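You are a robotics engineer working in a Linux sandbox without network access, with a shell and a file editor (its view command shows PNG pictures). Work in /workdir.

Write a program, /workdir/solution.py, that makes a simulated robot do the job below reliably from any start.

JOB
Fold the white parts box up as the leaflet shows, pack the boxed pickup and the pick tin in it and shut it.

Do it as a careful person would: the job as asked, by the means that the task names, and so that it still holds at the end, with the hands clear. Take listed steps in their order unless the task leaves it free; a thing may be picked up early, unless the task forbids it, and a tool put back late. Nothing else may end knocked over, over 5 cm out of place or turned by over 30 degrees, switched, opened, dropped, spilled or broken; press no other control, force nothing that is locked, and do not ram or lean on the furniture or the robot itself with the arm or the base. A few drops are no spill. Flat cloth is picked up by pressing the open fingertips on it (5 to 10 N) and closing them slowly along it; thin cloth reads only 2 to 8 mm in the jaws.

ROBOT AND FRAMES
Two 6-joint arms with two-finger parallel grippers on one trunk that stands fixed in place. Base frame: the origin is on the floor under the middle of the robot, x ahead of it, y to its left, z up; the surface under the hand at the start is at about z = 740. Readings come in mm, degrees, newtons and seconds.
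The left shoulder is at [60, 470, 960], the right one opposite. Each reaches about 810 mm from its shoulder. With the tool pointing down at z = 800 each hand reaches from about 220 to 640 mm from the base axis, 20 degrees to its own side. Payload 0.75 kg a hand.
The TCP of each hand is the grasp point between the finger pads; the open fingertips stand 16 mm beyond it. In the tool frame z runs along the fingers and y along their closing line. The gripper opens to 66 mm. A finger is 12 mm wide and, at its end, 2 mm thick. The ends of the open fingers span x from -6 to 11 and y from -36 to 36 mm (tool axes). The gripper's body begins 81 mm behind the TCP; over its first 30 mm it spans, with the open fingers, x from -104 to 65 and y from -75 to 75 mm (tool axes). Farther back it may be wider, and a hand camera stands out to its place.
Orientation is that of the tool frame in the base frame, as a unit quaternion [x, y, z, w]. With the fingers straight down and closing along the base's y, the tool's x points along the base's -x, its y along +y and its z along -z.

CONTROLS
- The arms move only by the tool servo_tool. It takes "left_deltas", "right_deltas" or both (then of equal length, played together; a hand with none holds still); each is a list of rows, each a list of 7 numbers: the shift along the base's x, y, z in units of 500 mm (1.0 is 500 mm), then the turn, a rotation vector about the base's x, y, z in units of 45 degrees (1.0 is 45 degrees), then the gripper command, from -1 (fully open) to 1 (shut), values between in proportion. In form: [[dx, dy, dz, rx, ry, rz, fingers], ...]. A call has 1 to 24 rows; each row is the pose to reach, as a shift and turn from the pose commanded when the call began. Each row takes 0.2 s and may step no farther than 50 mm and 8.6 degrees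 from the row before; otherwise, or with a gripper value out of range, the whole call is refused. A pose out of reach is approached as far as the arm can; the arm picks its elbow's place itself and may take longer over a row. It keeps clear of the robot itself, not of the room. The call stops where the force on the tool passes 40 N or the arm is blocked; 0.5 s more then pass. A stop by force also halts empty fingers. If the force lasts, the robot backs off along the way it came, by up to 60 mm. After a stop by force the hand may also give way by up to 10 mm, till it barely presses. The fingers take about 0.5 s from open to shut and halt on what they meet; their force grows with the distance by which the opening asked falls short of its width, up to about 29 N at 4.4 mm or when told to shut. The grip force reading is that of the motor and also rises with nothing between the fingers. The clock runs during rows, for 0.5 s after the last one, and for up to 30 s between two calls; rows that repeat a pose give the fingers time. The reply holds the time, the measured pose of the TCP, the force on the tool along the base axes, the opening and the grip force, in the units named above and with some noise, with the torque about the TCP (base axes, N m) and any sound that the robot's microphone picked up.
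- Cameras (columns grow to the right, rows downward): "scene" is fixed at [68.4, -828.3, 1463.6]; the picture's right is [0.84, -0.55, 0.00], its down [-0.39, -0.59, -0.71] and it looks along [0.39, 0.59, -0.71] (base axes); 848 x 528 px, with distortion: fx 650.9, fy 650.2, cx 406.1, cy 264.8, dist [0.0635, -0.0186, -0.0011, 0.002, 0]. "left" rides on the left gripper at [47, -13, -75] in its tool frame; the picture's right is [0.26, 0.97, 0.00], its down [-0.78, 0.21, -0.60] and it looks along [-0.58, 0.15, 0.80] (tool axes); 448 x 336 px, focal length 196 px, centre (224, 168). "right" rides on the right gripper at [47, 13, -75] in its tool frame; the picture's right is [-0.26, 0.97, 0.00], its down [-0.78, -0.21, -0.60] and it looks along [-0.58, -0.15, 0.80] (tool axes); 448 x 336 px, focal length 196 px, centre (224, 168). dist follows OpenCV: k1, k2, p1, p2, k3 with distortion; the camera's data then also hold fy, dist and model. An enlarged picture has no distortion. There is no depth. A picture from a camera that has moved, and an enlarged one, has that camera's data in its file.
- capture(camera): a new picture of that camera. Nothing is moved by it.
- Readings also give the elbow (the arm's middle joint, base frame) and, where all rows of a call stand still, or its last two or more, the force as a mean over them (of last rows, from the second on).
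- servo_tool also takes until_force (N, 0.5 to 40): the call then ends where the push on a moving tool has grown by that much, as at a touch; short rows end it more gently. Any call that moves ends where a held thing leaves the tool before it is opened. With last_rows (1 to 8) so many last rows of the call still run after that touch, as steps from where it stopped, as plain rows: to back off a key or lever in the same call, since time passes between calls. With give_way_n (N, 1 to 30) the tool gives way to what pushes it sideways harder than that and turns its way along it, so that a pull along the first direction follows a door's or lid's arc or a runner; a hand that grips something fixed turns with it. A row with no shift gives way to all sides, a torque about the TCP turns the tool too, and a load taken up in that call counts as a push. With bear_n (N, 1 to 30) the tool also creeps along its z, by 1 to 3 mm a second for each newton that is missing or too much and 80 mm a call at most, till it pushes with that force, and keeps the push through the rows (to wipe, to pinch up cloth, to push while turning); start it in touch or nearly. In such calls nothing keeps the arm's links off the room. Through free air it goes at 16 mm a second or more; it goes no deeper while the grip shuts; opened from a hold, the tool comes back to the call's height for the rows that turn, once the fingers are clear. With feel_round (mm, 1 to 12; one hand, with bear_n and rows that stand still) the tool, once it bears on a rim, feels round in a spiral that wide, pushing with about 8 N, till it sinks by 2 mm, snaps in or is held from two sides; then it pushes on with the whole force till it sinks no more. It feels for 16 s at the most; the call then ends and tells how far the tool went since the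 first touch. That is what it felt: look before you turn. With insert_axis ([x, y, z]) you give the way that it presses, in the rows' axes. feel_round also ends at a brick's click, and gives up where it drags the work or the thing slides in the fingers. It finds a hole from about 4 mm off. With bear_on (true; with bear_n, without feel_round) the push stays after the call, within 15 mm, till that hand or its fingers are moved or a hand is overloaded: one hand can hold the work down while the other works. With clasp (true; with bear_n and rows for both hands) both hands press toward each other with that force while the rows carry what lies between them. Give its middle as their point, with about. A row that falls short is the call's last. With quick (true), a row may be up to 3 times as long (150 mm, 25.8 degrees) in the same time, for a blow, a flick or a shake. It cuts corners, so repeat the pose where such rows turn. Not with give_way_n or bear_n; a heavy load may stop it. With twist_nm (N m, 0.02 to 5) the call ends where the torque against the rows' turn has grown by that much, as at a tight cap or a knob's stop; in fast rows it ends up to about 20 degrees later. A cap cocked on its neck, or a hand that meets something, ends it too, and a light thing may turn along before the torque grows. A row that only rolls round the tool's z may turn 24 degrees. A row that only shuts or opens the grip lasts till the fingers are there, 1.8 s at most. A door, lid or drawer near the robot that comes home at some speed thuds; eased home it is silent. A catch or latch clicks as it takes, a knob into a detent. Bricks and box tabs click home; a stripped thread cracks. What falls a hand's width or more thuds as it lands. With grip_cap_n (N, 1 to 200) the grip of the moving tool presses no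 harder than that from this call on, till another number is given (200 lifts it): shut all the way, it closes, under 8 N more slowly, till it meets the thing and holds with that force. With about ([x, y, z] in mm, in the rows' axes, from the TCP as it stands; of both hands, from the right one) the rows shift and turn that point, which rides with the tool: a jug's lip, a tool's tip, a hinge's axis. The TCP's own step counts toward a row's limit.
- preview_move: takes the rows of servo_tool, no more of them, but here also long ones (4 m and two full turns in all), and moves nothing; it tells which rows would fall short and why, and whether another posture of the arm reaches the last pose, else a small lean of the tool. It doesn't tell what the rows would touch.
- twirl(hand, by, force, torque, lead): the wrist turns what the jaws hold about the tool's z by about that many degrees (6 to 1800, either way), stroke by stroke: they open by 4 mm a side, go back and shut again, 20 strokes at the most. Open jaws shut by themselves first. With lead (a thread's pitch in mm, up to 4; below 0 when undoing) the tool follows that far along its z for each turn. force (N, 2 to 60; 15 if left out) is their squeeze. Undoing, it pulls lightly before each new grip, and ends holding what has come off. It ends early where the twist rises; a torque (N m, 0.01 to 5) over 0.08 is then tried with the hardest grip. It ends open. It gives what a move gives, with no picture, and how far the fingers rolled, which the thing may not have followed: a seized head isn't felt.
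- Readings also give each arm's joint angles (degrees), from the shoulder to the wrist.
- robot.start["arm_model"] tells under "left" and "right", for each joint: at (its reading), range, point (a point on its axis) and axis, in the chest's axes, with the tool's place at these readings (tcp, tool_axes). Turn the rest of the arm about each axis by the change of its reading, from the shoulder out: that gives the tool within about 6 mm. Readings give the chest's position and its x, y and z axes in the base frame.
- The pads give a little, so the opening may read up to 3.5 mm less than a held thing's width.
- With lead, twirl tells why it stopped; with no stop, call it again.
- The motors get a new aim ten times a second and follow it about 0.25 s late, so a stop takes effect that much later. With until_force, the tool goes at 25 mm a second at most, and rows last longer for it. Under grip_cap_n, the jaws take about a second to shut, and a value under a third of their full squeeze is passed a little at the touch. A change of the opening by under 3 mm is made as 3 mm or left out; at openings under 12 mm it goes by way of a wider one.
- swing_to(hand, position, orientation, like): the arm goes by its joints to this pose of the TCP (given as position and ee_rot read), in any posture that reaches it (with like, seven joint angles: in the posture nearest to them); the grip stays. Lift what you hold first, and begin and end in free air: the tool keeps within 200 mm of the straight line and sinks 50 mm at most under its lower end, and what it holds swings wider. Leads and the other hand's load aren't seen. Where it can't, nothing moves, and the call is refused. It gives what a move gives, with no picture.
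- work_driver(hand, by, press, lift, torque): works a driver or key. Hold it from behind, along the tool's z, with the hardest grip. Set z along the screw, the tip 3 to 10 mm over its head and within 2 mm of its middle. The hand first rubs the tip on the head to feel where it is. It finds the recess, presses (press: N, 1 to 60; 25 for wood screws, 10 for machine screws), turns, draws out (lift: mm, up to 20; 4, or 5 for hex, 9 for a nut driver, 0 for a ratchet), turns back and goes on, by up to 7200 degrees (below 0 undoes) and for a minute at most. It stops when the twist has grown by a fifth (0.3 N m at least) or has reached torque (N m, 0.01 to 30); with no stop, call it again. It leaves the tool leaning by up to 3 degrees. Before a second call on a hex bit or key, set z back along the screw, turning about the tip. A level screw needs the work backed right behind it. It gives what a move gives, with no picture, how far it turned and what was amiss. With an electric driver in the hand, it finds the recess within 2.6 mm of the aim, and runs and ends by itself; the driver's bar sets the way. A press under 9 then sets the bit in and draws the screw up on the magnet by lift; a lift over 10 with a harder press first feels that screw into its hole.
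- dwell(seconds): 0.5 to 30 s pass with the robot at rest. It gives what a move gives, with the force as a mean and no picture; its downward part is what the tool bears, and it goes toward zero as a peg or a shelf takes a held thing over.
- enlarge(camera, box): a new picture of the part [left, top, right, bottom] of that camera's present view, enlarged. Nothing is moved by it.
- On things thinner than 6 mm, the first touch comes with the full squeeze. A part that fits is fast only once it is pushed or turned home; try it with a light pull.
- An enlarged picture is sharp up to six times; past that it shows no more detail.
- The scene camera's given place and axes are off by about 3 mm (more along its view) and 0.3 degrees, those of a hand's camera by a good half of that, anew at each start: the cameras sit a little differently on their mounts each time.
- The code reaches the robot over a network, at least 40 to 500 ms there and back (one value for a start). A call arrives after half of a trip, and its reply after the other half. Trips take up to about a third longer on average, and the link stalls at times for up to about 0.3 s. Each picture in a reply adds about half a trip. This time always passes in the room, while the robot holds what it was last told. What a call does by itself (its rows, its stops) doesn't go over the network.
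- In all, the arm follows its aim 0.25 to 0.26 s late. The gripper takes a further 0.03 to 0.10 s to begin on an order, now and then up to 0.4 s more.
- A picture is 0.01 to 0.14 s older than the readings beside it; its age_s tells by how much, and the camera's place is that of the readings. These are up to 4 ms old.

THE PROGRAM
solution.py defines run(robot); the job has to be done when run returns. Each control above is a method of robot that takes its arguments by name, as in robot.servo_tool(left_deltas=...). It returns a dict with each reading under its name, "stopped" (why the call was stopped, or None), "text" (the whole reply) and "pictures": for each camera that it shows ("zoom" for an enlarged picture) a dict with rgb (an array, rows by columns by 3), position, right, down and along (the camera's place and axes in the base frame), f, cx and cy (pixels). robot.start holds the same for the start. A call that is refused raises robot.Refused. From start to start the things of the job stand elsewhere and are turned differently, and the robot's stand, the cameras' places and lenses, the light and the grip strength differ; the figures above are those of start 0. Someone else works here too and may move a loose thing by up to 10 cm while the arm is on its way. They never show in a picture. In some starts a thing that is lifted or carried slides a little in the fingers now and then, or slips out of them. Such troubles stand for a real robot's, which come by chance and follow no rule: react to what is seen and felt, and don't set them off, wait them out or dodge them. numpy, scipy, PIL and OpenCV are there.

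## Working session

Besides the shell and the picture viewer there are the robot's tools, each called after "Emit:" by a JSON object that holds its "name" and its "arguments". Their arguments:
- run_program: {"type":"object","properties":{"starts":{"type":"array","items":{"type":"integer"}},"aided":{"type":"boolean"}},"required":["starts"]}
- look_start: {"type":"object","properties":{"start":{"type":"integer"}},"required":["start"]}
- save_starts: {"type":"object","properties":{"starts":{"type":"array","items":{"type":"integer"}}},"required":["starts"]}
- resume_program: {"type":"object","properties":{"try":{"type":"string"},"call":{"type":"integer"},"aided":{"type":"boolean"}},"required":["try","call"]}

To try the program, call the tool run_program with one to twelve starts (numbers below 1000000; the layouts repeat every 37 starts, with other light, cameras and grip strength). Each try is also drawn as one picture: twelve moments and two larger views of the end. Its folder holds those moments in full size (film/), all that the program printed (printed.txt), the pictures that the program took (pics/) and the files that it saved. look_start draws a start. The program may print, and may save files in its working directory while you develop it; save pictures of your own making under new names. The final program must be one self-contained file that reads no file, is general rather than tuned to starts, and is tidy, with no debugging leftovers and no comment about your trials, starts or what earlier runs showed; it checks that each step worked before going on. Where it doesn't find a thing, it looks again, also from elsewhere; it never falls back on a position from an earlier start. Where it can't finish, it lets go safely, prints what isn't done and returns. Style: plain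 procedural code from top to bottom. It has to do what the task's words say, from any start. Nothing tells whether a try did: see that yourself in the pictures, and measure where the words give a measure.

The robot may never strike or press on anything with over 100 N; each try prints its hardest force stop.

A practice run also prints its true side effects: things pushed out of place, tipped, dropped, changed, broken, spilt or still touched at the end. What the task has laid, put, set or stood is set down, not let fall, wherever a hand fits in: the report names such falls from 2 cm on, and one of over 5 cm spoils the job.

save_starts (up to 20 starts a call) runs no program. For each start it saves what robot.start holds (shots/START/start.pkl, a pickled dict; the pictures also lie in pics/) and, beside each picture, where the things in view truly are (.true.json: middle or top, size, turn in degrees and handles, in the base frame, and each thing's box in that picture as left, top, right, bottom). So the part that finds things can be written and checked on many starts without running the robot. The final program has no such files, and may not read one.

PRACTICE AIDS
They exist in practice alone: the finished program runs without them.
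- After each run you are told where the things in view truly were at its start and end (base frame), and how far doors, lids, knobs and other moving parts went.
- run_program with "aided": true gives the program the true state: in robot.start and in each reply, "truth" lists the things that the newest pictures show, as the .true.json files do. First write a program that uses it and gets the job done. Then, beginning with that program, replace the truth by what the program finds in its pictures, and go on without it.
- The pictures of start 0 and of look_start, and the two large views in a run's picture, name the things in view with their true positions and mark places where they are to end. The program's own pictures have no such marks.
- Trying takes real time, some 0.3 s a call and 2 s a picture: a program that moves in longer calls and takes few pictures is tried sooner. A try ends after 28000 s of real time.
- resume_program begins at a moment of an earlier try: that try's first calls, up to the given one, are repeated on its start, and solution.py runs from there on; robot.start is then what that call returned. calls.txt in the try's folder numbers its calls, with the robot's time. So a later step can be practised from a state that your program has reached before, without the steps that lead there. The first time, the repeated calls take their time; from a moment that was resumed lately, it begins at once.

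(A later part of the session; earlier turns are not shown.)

```bash
cd /workdir; cat src/a_base.py src/b_see.py
```

```text
import itertools

import cv2
import numpy as np
from scipy.spatial.transform import Rotation

HANDS = ('left', 'right')
UP = np.array([0., 0., 1.])
BENCH = 740.
NOW = {}    # the robot, its last readings and what is known about the room


class Failed(Exception):
    """A step did not work and cannot be made good."""


def unit(v):
    v = np.asarray(v, float)
    return v / np.linalg.norm(v)


def turn(*degrees):
    """Rotation matrix of a rotation vector in degrees."""
    return cv2.Rodrigues(np.radians(np.array(degrees, float).ravel()))[0]


def turn_of(R):
    """Rotation vector of a rotation matrix, in degrees."""
    return Rotation.from_matrix(R).as_rotvec(degrees=True)


def sin(degrees):
    return np.sin(np.radians(degrees))


def cos(degrees):
    return np.cos(np.radians(degrees))


# ---------------------------------------------------------------- the arms' geometry

SHOULDER = {'left': np.array([60., 470, 960]), 'right': np.array([60., -470, 960])}
JOINT_LOW = np.array([-175., -104, 2, -175, -105, -175])
JOINT_HIGH = np.array([175., 70, 178, 175, 126, 175])
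FLANGE = np.array([[0., 0, 1], [0, 1, 0], [-1, 0, 0]])
UPPER_ARM, FOREARM, HAND_LENGTH = np.array([60., 0, 300]), 300., 199.8


def forward(hand, q):
    """TCP position and axes at joint angles q, then each joint's axis and a point on it."""
    waist = turn(0, 0, q[0])
    fore = waist @ turn(0, q[1] + q[2] - 90, 0)
    rolled = fore @ turn(q[3], 0, 0)
    palm = rolled @ turn(0, q[4], 0)
    shoulder = SHOULDER[hand]
    elbow = shoulder + waist @ turn(0, q[1], 0) @ UPPER_ARM
    wrist = elbow + FOREARM * fore[:, 0]
    axes = np.array([UP, waist[:, 1], waist[:, 1], fore[:, 0], rolled[:, 1], palm[:, 0]])
    points = np.array([shoulder, shoulder, elbow, wrist, wrist, wrist])
    return wrist + HAND_LENGTH * palm[:, 0], palm @ turn(q[5], 0, 0) @ FLANGE, axes, points


def inverse(hand, p, R):
    """Joint angles for a TCP pose, elbow up and wrist bent down; None if it is too far."""
    w = p - HAND_LENGTH * R[:, 2] - SHOULDER[hand]
    d, a = np.linalg.norm(w), np.linalg.norm(UPPER_ARM)
    if d >= a + FOREARM:
        return None
    rise = np.arcsin(w[2] / d)
    upper = rise + np.arccos((a * a + d * d - FOREARM ** 2) / (2 * a * d)) + np.arctan2(UPPER_ARM[0], UPPER_ARM[2])
    lower = rise - np.arccos((FOREARM ** 2 + d * d - a * a) / (2 * FOREARM * d))
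    q = np.degrees([np.arctan2(w[1], w[0]), np.pi / 2 - upper, upper - lower])
    M = (turn(0, 0, q[0]) @ turn(0, q[1] + q[2] - 90, 0)).T @ R @ FLANGE.T
    wrist = [np.arctan2(M[1, 0], -M[2, 0]), np.arccos(np.clip(M[0, 0], -1, 1)), np.arctan2(M[0, 1], M[0, 2])]
    return np.r_[q, np.degrees(wrist)]


def read_pose(reply, hand):
    return np.array(reply[hand + '_position'], float), Rotation.from_quat(reply[hand + '_ee_rot']).as_matrix()


# ---------------------------------------------------------------- the blank's geometry
# Box frame: origin on the bench under the floor's middle, u across the blank, v toward the
# front wall, z up. Panel: parent, point on the crease, its axis, outline, which edges are cut.

HALF_CARD = 1.5


def make_panels():
    panels = {'floor': (None, None, None, [(86.5, -81.6), (86.5, 81.6), (-86.5, 81.6), (-86.5, -81.6)], [])}
    for name, parent, v, half, cuts in (
            ('front', 'floor', 81.6, [(88, 81.6), (88, 132.5)], [0, 2]),
            ('top', 'front', 132.5, [(88, 132.5), (84, 139.5)], []),
            ('inner', 'top', 139.5, [(84, 139.5), (81, 189.3)], [0, 2]),
            ('back', 'floor', -81.6, [(87, -81.6), (87, -134)], [0, 2]),
            ('lid', 'back', -134, [(82.5, -134), (82.5, -287)], []),
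            ('flap', 'lid', -287, [(77.7, -288.5), (66, -331.7)], [0, 1, 2])):
        panels[name] = (parent, (0, v), (np.sign(v), 0), half + [(-a, b) for a, b in half[::-1]], cuts)
    for side, s in (('far', 1), ('near', -1)):
        wall = [(86.5, -79), (138.2, -79), (138.2, 79), (86.5, 79)]
        ear = [(136.3, 79), (136.3, 118.7), (126.7, 138.6), (90, 138.6), (90, 79)]
        wing = [(82.5, -139), (91, -142), (99, -148), (108, -157), (126.5, -188), (126.5, -265), (82.5, -281.5)]
        panels[side + ' side'] = ('floor', (s * 86.5, 0), (0, -s), [(s * u, v) for u, v in wall], [1])
        for end, e in (('front', 1), ('back', -1)):
            outline = [(s * u, e * v) for u, v in ear]
            panels[f'{side} {end} ear'] = (side + ' side', (0, e * 79), (e, 0), outline, [0, 1, 2, 3])
        panels[side + ' wing'] = ('lid', (s * 82.5, 0), (0, -s), [(s * u, v) for u, v in wing], range(6))
    return panels


PANELS = make_panels()
CREASES = list(PANELS)[1:]


def make_edge_points():
    """Points along the cut edges of the flat blank: panel, place, tangent, outward normal."""
    lines = [(name, poly[c], poly[(c + 1) % len(poly)], np.mean(poly, 0))
             for name, (_, _, _, poly, cuts) in PANELS.items() for c in cuts]
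    for s in (1, -1):
        lines += [('floor', (s * 29.3, 73), (s * 66.3, 73), (0, 0)),
                  ('floor', (s * 29.3, 77.7), (s * 66.3, 77.7), (0, 100)),
                  ('inner', (0, 189.3), (s * 30.3, 189.3), (0, 0)),
                  ('inner', (s * 30.3, 192.3), (s * 64.3, 192.3), (0, 0)),
                  ('inner', (s * 64.3, 189.3), (s * 81, 189.3), (0, 0))]
    points = []
    for name, a, b, inside in lines:
        a, b, inside = np.r_[a, 0.], np.r_[b, 0.], np.r_[inside, 0.]
        length, along = np.linalg.norm(b - a), unit(b - a)
        out = np.cross(along, UP) * np.sign(np.cross(along, UP) @ (a - inside))
        for d in np.linspace(2.5, length - 2.5, max(2, int(length / 4))):
            points.append((name, a + d * along, along, out))
    return [np.array(column) for column in zip(*points)]


EDGE_PANEL, EDGE_PLACE, EDGE_ALONG, EDGE_OUT = make_edge_points()


def panel_frames(angles):
    """For each panel, the rotation and shift that take its flat places to the box frame."""
    frames = {'floor': (np.eye(3), HALF_CARD * UP)}
    for name, angle in zip(CREASES, angles):
        parent, point, axis, _, _ = PANELS[name]
        R, point = turn(axis[0] * angle, axis[1] * angle, 0), np.r_[point, 0]
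        above, shift = frames[parent]
        frames[name] = (above @ R, shift + above @ (point - R @ point))
    return frames


# ---------------------------------------------------------------- seeing the blank
# One Kalman filter holds the blank's place, its creases, each arm's joint and camera errors and
# the scene camera's error. Pictures correct it through the blank's cut edges.

PLACE = np.arange(3)
FOLD = {name: 3 + i for i, name in enumerate(CREASES)}
ERRORS = {'left': np.arange(17, 29), 'right': np.arange(29, 41), 'scene': np.arange(41, 47)}
JITTER = np.arange(47, 53)
ARM_SPREAD = [1.2, .5, .5, 3, 3, 3] + [2] * 3 + [.2] * 3
MEAN = np.zeros(53)
COVARIANCE = np.diag(np.square([30, 30, 5] + [.05] * 14 + ARM_SPREAD * 2 + [4] * 3 + [.3] * 3 + [1] * 6))


def expect(index, value, spread):
    """Forget what was known about some of the filter's values."""
    index = np.atleast_1d(index)
    if value is not None:
        MEAN[index] = value
    COVARIANCE[index, :] = COVARIANCE[:, index] = 0
    COVARIANCE[index, index] = np.square(spread)


def angle(crease):
    return MEAN[FOLD[crease]]


def box_pose(x=MEAN):
    return np.array([x[0], x[1], BENCH]), turn(0, 0, x[2])


def camera_axes(picture):
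    return np.array(picture['position'], float), np.array([picture[k] for k in ('right', 'down', 'along')], float).T


def camera_pose(picture, x=MEAN):
    """True place and axes of a picture's camera, in the base frame."""
    camera = picture['camera']
    error = x[ERRORS[camera]]
    if camera == 'scene':
        eye, R = camera_axes(picture)
        return eye + error[:3], turn(error[3:]) @ R
    p, R = forward(camera, picture['joints'] + error[:6])[:2]
    place, axes = NOW['mount'][camera]
    return p + R @ (place + error[6:9]), R @ turn(error[9:]) @ axes


def pixels(picture, seen):
    """Pixels of points given in the camera's axes."""
    depth = np.maximum(seen[..., 2], 1e-3)
    x, y = seen[..., 0] / depth, seen[..., 1] / depth
    if picture.get('dist') is not None:
        k1, k2, p1, p2, k3 = picture['dist']
        r2 = np.minimum(x * x + y * y, 2)
        gain = 1 + r2 * (k1 + r2 * (k2 + r2 * k3))
        x, y = x * gain + 2 * p1 * x * y + p2 * (r2 + 2 * x * x), y * gain + p1 * (r2 + 2 * y * y) + 2 * p2 * x * y
    return np.stack([picture['cx'] - .5 + picture['f'] * x,
                     picture['cy'] - .5 + picture.get('fy', picture['f']) * y], -1)


def project(picture, points):
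    eye, R = camera_pose(picture)
    return pixels(picture, (points - eye) @ R)


def sample(image, xy):
    xy = np.asarray(xy, np.float32)
    rows = xy.reshape(-1, xy.shape[-2], 2)
    return cv2.remap(image, rows[..., 0], rows[..., 1], cv2.INTER_LINEAR).reshape(xy.shape[:-1] + image.shape[2:])


def prepare(picture, camera):
    """Add the joint readings, a grey image and a mask of what the dark robot leaves free."""
    picture = dict(picture, camera=camera)
    if camera != 'scene':
        (eye, R), (place, axes) = camera_axes(picture), NOW['mount'][camera]
        picture['joints'] = inverse(camera, eye - R @ axes.T @ place, R @ axes.T)
    rgb = np.asarray(picture['rgb'], np.float32)
    white = np.percentile(rgb.min(2), 95)
    picture['grey'] = cv2.GaussianBlur(rgb.min(2), (0, 0), .7) / white
    dark = cv2.morphologyEx(np.uint8(rgb.max(2) < .3 * white), cv2.MORPH_OPEN, np.ones((9, 9), np.uint8))
    picture['free'] = np.pad(1. - cv2.dilate(dark, np.ones((9, 9), np.uint8))[2:-2, 2:-2], 2).astype(np.float32)
    return picture


def photo(camera, middle=None, half=0):
    """A picture; of the scene camera, enlarged round a point if one is given."""
    if middle is None:
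        reply = NOW['robot'].capture(camera=camera)
        note(reply)  # DEV
        return prepare(reply['pictures'][camera], camera)
    corners = project(NOW['overview'], middle + half * np.array([(a, b, 0) for a in (-1, 1) for b in (-1, 1)]))
    centre, size = corners.mean(0), np.array(NOW['overview']['grey'].shape[::-1])
    extent = size * min(1, (np.ptp(corners, axis=0) / size).max())
    corner = np.clip(centre - extent / 2, 0, size - extent)
    reply = NOW['robot'].enlarge(camera='scene', box=[int(v) for v in np.r_[corner, corner + extent]])
    note(reply)  # DEV
    return prepare(reply['pictures']['zoom'], 'scene')


def view_of(picture, x):
    """The camera's place and axes in the box frame, and the panels' frames, by the values x."""
    (eye, R), (origin, axes) = camera_pose(picture, x), box_pose(x)
    return (eye - origin) @ axes + x[JITTER[:3]], turn(x[JITTER[3:]]) @ axes.T @ R, panel_frames(x[3:17])


def edge_points(eye, frames):
    """The edge points on the faces that look at the eye, with tangent, outward and face normal."""
    place, along, out, face = np.zeros((4,) + EDGE_PLACE.shape)
    for name, (R, shift) in frames.items():
        own = EDGE_PANEL == name
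        place[own], face[own] = EDGE_PLACE[own] @ R.T + shift, R[:, 2]
        along[own], out[own] = EDGE_ALONG[own] @ R.T, EDGE_OUT[own] @ R.T
    face *= np.sign(((eye - place) * face).sum(1))[:, None]
    return place + HALF_CARD * face, along, out, face


def hidden(points, eye, frames):
    """Which edge points lie behind another panel."""
    covered = np.zeros(len(points), bool)
    for name, (R, shift) in frames.items():
        a, e = (points - shift) @ R, (eye - shift) @ R
        part = a[:, 2] / (a[:, 2] - e[2] + 1e-9)
        crossing = a[:, :2] + part[:, None] * (e - a)[:, :2]
        poly = np.array(PANELS[name][3], float)
        normal = (np.roll(poly, -1, 0) - poly)[:, ::-1] * [1, -1]
        normal *= (np.sign(((poly - poly.mean(0)) * normal).sum(1)) / np.linalg.norm(normal, axis=1))[:, None]
        outside = (crossing @ normal.T - (poly * normal).sum(1)).max(1)
        covered |= (part > 0) & (part < 1) & (outside < 2.5) & (EDGE_PANEL != name)
    return covered


def edges_in_view(picture, x, panels):
    """Numbers, pixels and outward image normals of those edge points of some panels that should show."""
    eye, R, frames = view_of(picture, x)
    place, along, out, face = edge_points(eye, frames)
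    seen = (place - eye) @ R
    at = pixels(picture, seen)
    normal = (pixels(picture, seen + along @ R) - at)[:, ::-1] * [1, -1]
    normal *= np.sign((normal * (pixels(picture, seen + out @ R) - at)).sum(1))[:, None]
    normal /= np.linalg.norm(normal, axis=1)[:, None] + 1e-9
    facing = ((eye - place) * face).sum(1) > .06 * np.linalg.norm(seen, axis=1)
    free = sample(picture['free'], np.clip(at, -9, 9999)[None])[0] > .99
    shown = np.nonzero(np.isin(EDGE_PANEL, panels) & (seen[:, 2] > 15) & facing & free & ~hidden(place, eye, frames))[0]
    return shown, at[shown], normal[shown]


def drops(picture, at, normal, offsets):
    """How much the grey falls outward at some offsets along each point's normal."""
    line = at[:, None] + np.asarray(offsets)[:, None] * normal[:, None]
    along = normal[:, None, ::-1] * [1, -1]
    inside, outside = [sum(sample(picture['grey'], line + s * normal[:, None] + k * along) for k in (-1, 0, 1)) / 3
                       for s in (-1, 1)]
    return (inside - outside) * (inside > .45) * (sample(picture['free'], line) > .99)


def match(picture, at, normal, reach):
    """Offset of the nearest clear edge along each normal, and whether there is one."""
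    offsets = np.arange(-reach - .5, reach + .6, .5)
    drop = drops(picture, at, normal, offsets)
    before, middle, after = drop[:, :-2], drop[:, 1:-1], drop[:, 2:]
    peak = (middle >= before) & (middle > after) & (middle > .045) & (before > 0) & (after > 0)
    score = peak * np.minimum(middle, .15) * np.exp(-.7 * (offsets[1:-1] / reach) ** 2)
    best = np.arange(len(at)), score.argmax(1)
    shift = .25 * (before - after)[best] / np.minimum((before - 2 * middle + after)[best], -1e-6)
    return offsets[1:-1][best[1]] + shift, score[best] > 0


def fit_edges(picture, start, panels, reach):
    """Iterated Kalman update from the values start; gives values, covariance and what matched."""
    used = np.r_[PLACE, 3:17, ERRORS[picture['camera']], JITTER]
    prior = np.linalg.inv(COVARIANCE)
    x = start.copy()
    for reach in [r for r in (18, 12, 8, 5, 3, 2) if r <= reach]:
        shown, at, normal = edges_in_view(picture, x, panels)
        if len(shown) < 10:
            return start, COVARIANCE.copy(), shown, np.zeros(len(shown), bool)
        offset, found = match(picture, at, normal, reach)
        J = np.zeros((len(shown), len(x)))
        for i in used:
            eye, R, frames = view_of(picture, x + .05 * np.eye(len(x))[i])
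            J[:, i] = ((pixels(picture, (edge_points(eye, frames)[0][shown] - eye) @ R) - at) * normal).sum(1) / .05
        step, scale = np.zeros(len(x)), max(reach / 4, .5)
        for _ in range(8):
            weight = found / (1 + ((offset - J @ step) / scale) ** 2) ** 2 / (4 * scale ** 2)
            covariance = np.linalg.inv(prior + J.T @ (J * weight[:, None]))
            step = covariance @ (J.T @ (weight * offset) - prior @ (x - MEAN))
        x += step
        good = found & (np.abs(offset - J @ step) < 1.2)
    return x, covariance, shown, good


def scan(picture, x, panels, choices, keep=1, width=3):
    """The few combinations of choices (index: values) that put most edge points near edges."""
    tries, scores = [], []
    for values in itertools.product(*choices.values()):
        tries.append(x.copy())
        tries[-1][list(choices)] = values
        shown, at, normal = edges_in_view(picture, tries[-1], panels)
        offsets = np.arange(-width, width + 1.)
        near = (drops(picture, at, normal, offsets) if len(shown) else np.zeros((0, len(offsets)))).clip(0, .15)
        scores.append(((near * (1 - .3 * (offsets / width) ** 2)).max(1) - .05).sum())
    return [tries[i] for i in np.argsort(scores)[::-1][:keep]]


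def carried_by(crease):
    """A crease's panel and all panels that hang on it."""
    return [crease] + [name for child in CREASES if PANELS[child][0] == crease for name in carried_by(child)]


def look(picture, moved=0., unsure=None, share=.6):
    """Correct the filter by a picture; False, with nothing changed, if the blank does not fit it.
    The blank may have moved by some mm, and unsure gives a range of angles for some creases."""
    before, camera, unsure = (MEAN.copy(), COVARIANCE.copy()), picture['camera'], unsure or {}
    expect(JITTER, 0, [.3] * 3 + [.02] * 3 if camera == 'scene' else [.4] * 3 + [.12] * 3)
    COVARIANCE[PLACE, PLACE] += np.square([moved, moved, moved / 3])
    for crease, (low, high) in unsure.items():
        expect(FOLD[crease], np.clip(angle(crease), low, high), (high - low) / 3)
    sure = [name for name in PANELS if not any(name in carried_by(crease) for crease in unsure)]
    starts = [MEAN]
    wrist = ERRORS[camera][3:6]
    if camera != 'scene' and COVARIANCE[wrist[0], wrist[0]] > 2:
        starts = scan(picture, MEAN, sure, dict(zip(wrist, [range(-6, 7, 2)] * 2 + [(-4, 0, 4)])), 3, 5)
    elif moved > 3:
        steps = np.arange(-round(moved / 2.5), round(moved / 2.5) + 1) * 5.
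        starts = [MEAN] + scan(picture, MEAN, sure, {0: MEAN[0] + steps, 1: MEAN[1] + steps}, 2, 4)
    x = max((fit_edges(picture, start, sure, 12) for start in starts), key=lambda fit: fit[3].sum())[0]
    for crease in sorted(unsure, key=CREASES.index):
        own = [name for name in carried_by(crease)
               if not any(name in carried_by(other) for other in unsure if other in carried_by(crease)[1:])]
        x = scan(picture, x, own, {FOLD[crease]: np.arange(unsure[crease][0], unsure[crease][1] + 1, 2.)})[0]
    x, covariance, shown, good = fit_edges(picture, x, list(PANELS), 5)
    show_fit(picture, x, shown, good)  # DEV
    fits = good.sum() >= max(30, share * len(shown))
    MEAN[:], COVARIANCE[:] = (x, covariance) if fits else before
    return fits
```

```bash
cd /workdir; cat src/c_move.py src/d_plan.py
```

```text
# ---------------------------------------------------------------- moving the soft arms
# Each joint is a spring with dry friction. A plan is a list of true joint angles, joint torques
# to bear on the work and openings; the command leads the plan by what spring and friction take.

STIFFNESS = np.radians([64, 240, 227, 20, 37, 10])     # N m a degree
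DOWN = turn(0, 180, 0)
FULL = 66.
NO_PUSH = np.zeros(3)
ARMS = {}


def joints(hand):
    """True joint angles by the last readings."""
    return inverse(hand, *read_pose(NOW['reply'], hand)) + MEAN[ERRORS[hand][:6]]


def opening(hand):
    return NOW['reply'][hand + '_gripper_width']


def tip_of(gap=0, finger=0):
    """Tool coordinates of the inner edge of one fingertip (+1 or -1), or of the middle (0)."""
    return np.array([2.5, finger * gap / 2, 16])


def tool_in_box(hand, tip):
    """Where a point of the tool is, and the tool's axes, in the box frame."""
    (p, R), (origin, axes) = forward(hand, joints(hand))[:2], box_pose()
    return (p + R @ tip - origin) @ axes, axes.T @ R


def sag_and_friction(hand, q, torque):
    """Degrees that the joints hang back under the arm's weight, and that their friction takes."""
    points = forward(hand, q)[3]
    elbow, wrist = (points[2:4] - SHOULDER[hand]) @ [cos(q[0]), sin(q[0]), 0]
    weight = np.array([0, .016 * wrist, .012 * (wrist - elbow), 0, 0, 0])
    load = np.abs(weight - torque) * [0, 1, 1, 0, 0, 0]
    return weight * .12, np.array([.09, .12, .1, .1, .2, .2]) + .1 * load


def adopt(hand):
    """Go on from where the arm is."""
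    ARMS[hand].update(q=joints(hand), torque=np.zeros(6), way=np.zeros(6))


def settle(hand):
    """At the start and after a stop, the robot's own command is what keeps the arm where it is."""
    q = inverse(hand, *read_pose(NOW['reply'], hand))
    ARMS[hand]['command'] = forward(hand, q - sag_and_friction(hand, q, 0)[0] - ARMS[hand]['sag'])[:2]
    adopt(hand)


def solve(hand, point, R, tip):
    """Joint angles that put a point of the tool at a point of the box frame; None if there are none."""
    origin, axes = box_pose()
    q = inverse(hand, origin + axes @ (point - R @ tip), axes @ R)
    return q if q is not None and (q > JOINT_LOW).all() and (q < JOINT_HIGH).all() else None


def step_at(hand, point, R, tip, gap, push=NO_PUSH, twist=NO_PUSH):
    """One step of a plan; push (N) and twist (N m) are what the tool puts on the work there."""
    q = solve(hand, np.asarray(point, float), R, tip)
    if q is None:
        raise Failed(f'the {hand} hand cannot reach its work')
    p, tool, joint_axes, points = forward(hand, q)
    axes = box_pose()[1]
    torque = np.cross(joint_axes, p + tool @ tip - points) @ (axes @ push) / 1000 + joint_axes @ (axes @ twist)
    return q, torque, gap


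def line(hand, point, R, tip, gap, push=NO_PUSH, pace=10., after=None, least=1):
    """Plan a straight move of a point of the tool, at pace mm a row."""
    q, torque, _ = after[-1] if after else (ARMS[hand]['q'], ARMS[hand]['torque'], None)
    (p, R0), (origin, axes) = forward(hand, q)[:2], box_pose()
    start, R0 = (p + R0 @ tip - origin) @ axes, axes.T @ R0
    spin = turn_of(R @ R0.T)
    last = step_at(hand, point, R, tip, gap, np.asarray(push, float))
    count = int(np.ceil(max(1, least, np.linalg.norm(point - start) / pace, np.linalg.norm(spin) / 6,
                            np.abs((last[1] - torque) / STIFFNESS).max() / 1.5)))
    plan = list(after or [])
    for part in np.arange(1, count + 1) / count:
        q = step_at(hand, start + part * (point - start), turn(part * spin) @ R0, tip, gap)[0]
        plan.append((q, torque + part * (last[1] - torque), gap))
    return plan


def through(hand, poses, pace=7.):
    """Plan a move through poses (point, R, tip, gap, push), with the opening changing evenly on the way."""
    plan, before = [], ARMS[hand]['gap']
    for point, R, tip, gap, push in poses:
        done = len(plan)
        plan = line(hand, point, R, tip, gap, push, pace=pace, after=plan, least=abs(gap - before) / pace)
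        gaps = np.linspace(before, gap, len(plan) - done + 1)[1:]
        plan[done:], before = [(q, torque, gap) for (q, torque, _), gap in zip(plan[done:], gaps)], gap
    return plan


def arc(hand, goal, gap, after=None):
    """Plan a move by the joints through free air."""
    q = after[-1][0] if after else ARMS[hand]['q']
    count = int(np.ceil(max(1, np.abs((goal - q) / [4, 4, 5, 7, 7, 7]).max())))
    return list(after or []) + [(q + part * (goal - q), np.zeros(6), gap) for part in np.arange(1, count + 1) / count]


def rows_of(hand, plan):
    """Commanded poses for a plan, in small enough steps; the quicker fingers get theirs a row later."""
    arm, rows = ARMS[hand], []
    p0, R0 = arm['command']
    for q, torque, gap in plan:
        arm['way'] = np.clip(arm['way'] + (q - arm['q'] + (torque - arm['torque']) / STIFFNESS) / .15, -1, 1)
        sag, friction = sag_and_friction(hand, q, torque)
        lead = torque / STIFFNESS + friction * arm['way'] - sag - arm['sag']
        p, R = forward(hand, q - MEAN[ERRORS[hand][:6]] + lead)[:2]
        spin = turn_of(R @ R0.T)
        count = int(max(np.linalg.norm(p - p0) / 49, np.linalg.norm(spin) / 8.5)) + 1
        rows += [(p0 + part * (p - p0), turn(part * spin) @ R0, arm['gap']) for part in np.arange(1, count + 1) / count]
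        p0, R0 = p, R
        arm.update(q=q, torque=torque, gap=gap)
    return rows + [(p0, R0, arm['gap'])]


def play(plans, **limits):
    """Play the hands' plans together; False if the robot stopped them."""
    rows = {hand: rows_of(hand, plan) for hand, plan in plans.items()}
    count = max(map(len, rows.values()))
    for first in range(0, count, 24):
        deltas = {}
        for hand, own in rows.items():
            p0, R0 = ARMS[hand]['command']
            part = (own + own[-1:] * count)[first:min(first + 24, count)]
            deltas[hand + '_deltas'] = [[*map(float, (p - p0) / 500), *map(float, turn_of(R @ R0.T) / 45),
                                         float(1 - 2 * gap / FULL)] for p, R, gap in part]
            ARMS[hand]['command'] = part[-1][:2]
        NOW['reply'] = NOW['robot'].servo_tool(**deltas, **limits)
        note(NOW['reply'])  # DEV
        if NOW['reply']['stopped'] or 'out of reach' in NOW['reply']['text']:
            for hand in rows:
                settle(hand)
            return False
    return True


def learn_sag(hand):
    """In free air, put the miss of the last move down to the arm's sag."""
    arm = ARMS[hand]
    miss = joints(hand) - arm['q']
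    if np.abs(miss + arm['sag']).max() > 5:
        arm['sag'] = np.zeros(6)
        settle(hand)
    else:
        arm.update(sag=arm['sag'] + miss, q=arm['q'] + miss)


def start_up(robot):
    NOW.update(robot=robot, reply=robot.start, mount={})
    for hand in HANDS:
        (p, R), (eye, axes) = read_pose(robot.start, hand), camera_axes(robot.start['pictures'][hand])
        NOW['mount'][hand] = ((eye - p) @ R, R.T @ axes)
        ARMS[hand] = dict(sag=np.zeros(6), gap=opening(hand))
        settle(hand)
    NOW['overview'] = prepare(robot.start['pictures']['scene'], 'scene')


# ---------------------------------------------------------------- choosing poses

PARKED = {'left': np.array([300., 400, 950]), 'right': np.array([300., -450, 950])}
ROBOT_PLATE = (178., 850.)      # the robot's own base plate reaches to this x and this z
HAND_SHAPE = np.array(          # balls round the gripper, tool frame: x, y, z, radius
    [(0, y, z, 24) for y in (-54, -27, 0, 27, 54) for z in (-100, -125)]
    + [(0, 0, z, 38) for z in (-140, -170, -200)]
    + [(-85, 0, -110, 32), (-85, 0, -135, 32), (-50, 0, -130, 22), (50, 0, -80, 26)], float)


def hand_balls(hand, q, gap):
    """Middles (base frame) and radii of balls round the hand and forearm, then round the fingers."""
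    p, R, _, points = forward(hand, q)
    fingers = [(0, side * (gap / 2 + .2 * back), 16 - back, 4 + .3 * back) for side in (1, -1) for back in (10, 35, 60)]
    shape = np.vstack([HAND_SHAPE, fingers])
    forearm = np.linspace(points[3], points[2], 7)[1:]
    return np.vstack([forearm, p + shape[:, :3] @ R.T]), np.r_[np.full(6, 34.), shape[:, 3]]


def card_distance(points, frames):
    """Distance of points of the box frame from the nearest panel."""
    nearest = np.full(len(points), np.inf)
    for name, (R, shift) in frames.items():
        own, poly = (points - shift) @ R, np.array(PANELS[name][3])
        beside = np.maximum(np.maximum(poly.min(0) - own[:, :2], own[:, :2] - poly.max(0)), 0)
        nearest = np.minimum(nearest, np.sqrt((beside ** 2).sum(1) + own[:, 2] ** 2))
    return nearest


def ease(hand, q, gap, frames=None):
    """How far a pose keeps from the joints' limits and from all around it, roughly in mm."""
    if q is None:
        return -99.
    limits = min(2 * (67 - q[1]), q[2] - 28, q[4] - 10, 2 * (122 - q[4]), 110 - abs(q[3]), 172 - abs(q[5]))
    balls, radii = hand_balls(hand, q, gap)
    other = HANDS[hand == 'left']
    others, other_radii = hand_balls(other, ARMS[other]['q'], ARMS[other]['gap'])
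    apart = (np.linalg.norm(balls[:, None] - others, axis=2) - radii[:, None] - other_radii).min() - 10
    as_read = hand_balls(hand, q - MEAN[ERRORS[hand][:6]], gap)[0]
    plate = np.linalg.norm(np.maximum(np.minimum(balls, as_read)[:, [0, 2]] - ROBOT_PLATE, 0), axis=1)
    origin, axes = box_pose()
    body = (balls[:-6] - origin) @ axes
    card = np.minimum(card_distance(body, frames or panel_frames(MEAN[3:17])), body[:, 2]) - radii[:-6]
    return min(limits, apart, (plate - radii).min(), card.min() + 5, (leaflet_distance(balls) - radii).min())


def leaflet_distance(points):
    return 600 + .25 * (points[:, 2] - BENCH) - points[:, 0]


def choose(hand, options, poses_of, frames=None):
    """Of (cost, option) pairs, the option whose poses (point, R, tip, gap) are easiest for the arm."""
    scored = [(min(25, *(ease(hand, solve(hand, *pose[:3]), pose[3], frames) for pose in poses_of(option))), cost, i)
              for i, (cost, option) in enumerate(options)]
    margin, _, best = max(scored, key=lambda score: score[0] - score[1])
    log(f'  choose {hand} margin {margin:.0f} cost {_:.1f} #{best}')  # DEV
    if margin < 0:
        raise Failed(f'the {hand} hand has no room for its work')
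    return options[best][1]


def postures(hand, point, leans=(0, 12, 24, 36), yaws=range(-180, 180, 30)):
    """Tool axes, with a cost, that point down or lean back toward the hand's own shoulder."""
    origin, axes = box_pose()
    home = unit(((SHOULDER[hand] - origin) @ axes - point) * [1, 1, 0])
    return [(lean / 6 + abs(off) / 30 + abs(yaw) / 180, turn(lean * turn(0, 0, off) @ np.cross(UP, home)) @ turn(0, 0, yaw) @ DOWN)
            for lean in leans for off in ((0, -35, 35) if lean else (0,)) for yaw in yaws]


def rise(hand, height):
    """Plan a move straight up, if the fingertips are lower than a height."""
    point, R = tool_in_box(hand, tip_of())
    adopt(hand) if ARMS[hand]['torque'].any() else None
    top = point + UP * (height - point[2])
    return line(hand, top, R, tip_of(), ARMS[hand]['gap'], pace=25) if point[2] < height - 10 else []


def fly(hand, point, R, tip, gap, height=95.):
    """Go to a pose in free air, over anything lower than a height."""
    top = point + UP * max(0, height - point[2])
    free = play({hand: arc(hand, step_at(hand, top, R, tip, gap)[0], gap, rise(hand, height))})
    if free and point[2] < height - 5:
        learn_sag(hand)
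        free = play({hand: line(hand, point, R, tip, gap, pace=20)})
    if not free:
        raise Failed(f'the {hand} hand met something on its way')
    learn_sag(hand)


def park(*hands, height=110.):
    play({hand: arc(hand, inverse(hand, PARKED[hand], DOWN), FULL, rise(hand, height)) for hand in hands})


def lowest_tip(R):
    """The corner of the closed fingertips that meets a level face first."""
    return tip_of() - np.clip(R[2] * [40, 14, 0], [-6, -2, 0], [6, 2, 0])


def touch_down(hand, point, R, tip, gap, force):
    """Set a point of the tool on the work from above and press on it."""
    fly(hand, point + 16 * UP, R, tip, gap)
    play({hand: line(hand, point + 6 * UP, R, tip, gap, pace=4)})
    learn_sag(hand)
    plan = line(hand, point, R, tip, gap, pace=3)
    return play({hand: line(hand, point, R, tip, gap, push=-force * UP, after=plan)})


def hold_down(hand, spots, force, shift=NO_PUSH, spin=0., gap=0.):
    """Press the fingertips on the easiest of some spots, given best first; they may have to slide on."""
    options = [(4 * rank + abs(lean - 24) / 6 + abs(yaw) / 180,
                (np.r_[spot, 2 * HALF_CARD], turn(0, 0, yaw) @ turn(0, way * lean, 0) @ DOWN))
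               for rank, spot in enumerate(spots) for yaw in range(-180, 180, 20)
               for lean in (12, 24, 36, 45) for way in (1, -1)
               if way * sin(yaw + MEAN[2]) * SHOULDER[hand][1] > 250]
    point, R = choose(hand, options, lambda option: [(p, option[1], tip_of(), gap)
                                                     for p in (option[0], turn(0, 0, spin) @ option[0] + shift)])
    if not touch_down(hand, point, R, lowest_tip(R), gap, force):
        raise Failed(f'the {hand} hand cannot hold the box down')
    return point, R


def lift_off(*hands):
    """Take the pressure off first, so that nothing is dragged, then rise."""
    plans = {}
    for hand in hands:
        point, R = tool_in_box(hand, tip_of())
        plans[hand] = line(hand, point + 2 * UP, R, tip_of(), ARMS[hand]['gap'])
        plans[hand] = line(hand, point + 12 * UP, R, tip_of(), ARMS[hand]['gap'], after=plans[hand])
    play(plans)


def look_from_above(moved=0., unsure=None):
    origin, axes = box_pose()
    return look(photo('scene', origin + axes @ [0, -70, 0], 200 + 2 * moved), moved, unsure)


def calibrate(hand):
    """Find the arm's joint and camera errors from views of the flat blank."""
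    side = 1 if hand == 'left' else -1
    for height, v, lean, yaw in ((170, 90, 12, 0), (70, 70, 0, 60), (70, 70, 12, -60), (70, 50, 36, 0), (70, 90, 24, 30)):
        point = np.array([-30., side * v, height])
        options = [(cost + abs(turn_of(R @ DOWN.T)[2] - side * yaw) / 10 + abs(np.degrees(np.arccos(-R[2, 2])) - lean) / 2, R)
                   for cost, R in postures(hand, point)]
        fly(hand, point, choose(hand, options, lambda R: [(point, R, tip_of(), FULL)]), tip_of(), FULL, 70)
        look(photo(hand))
```

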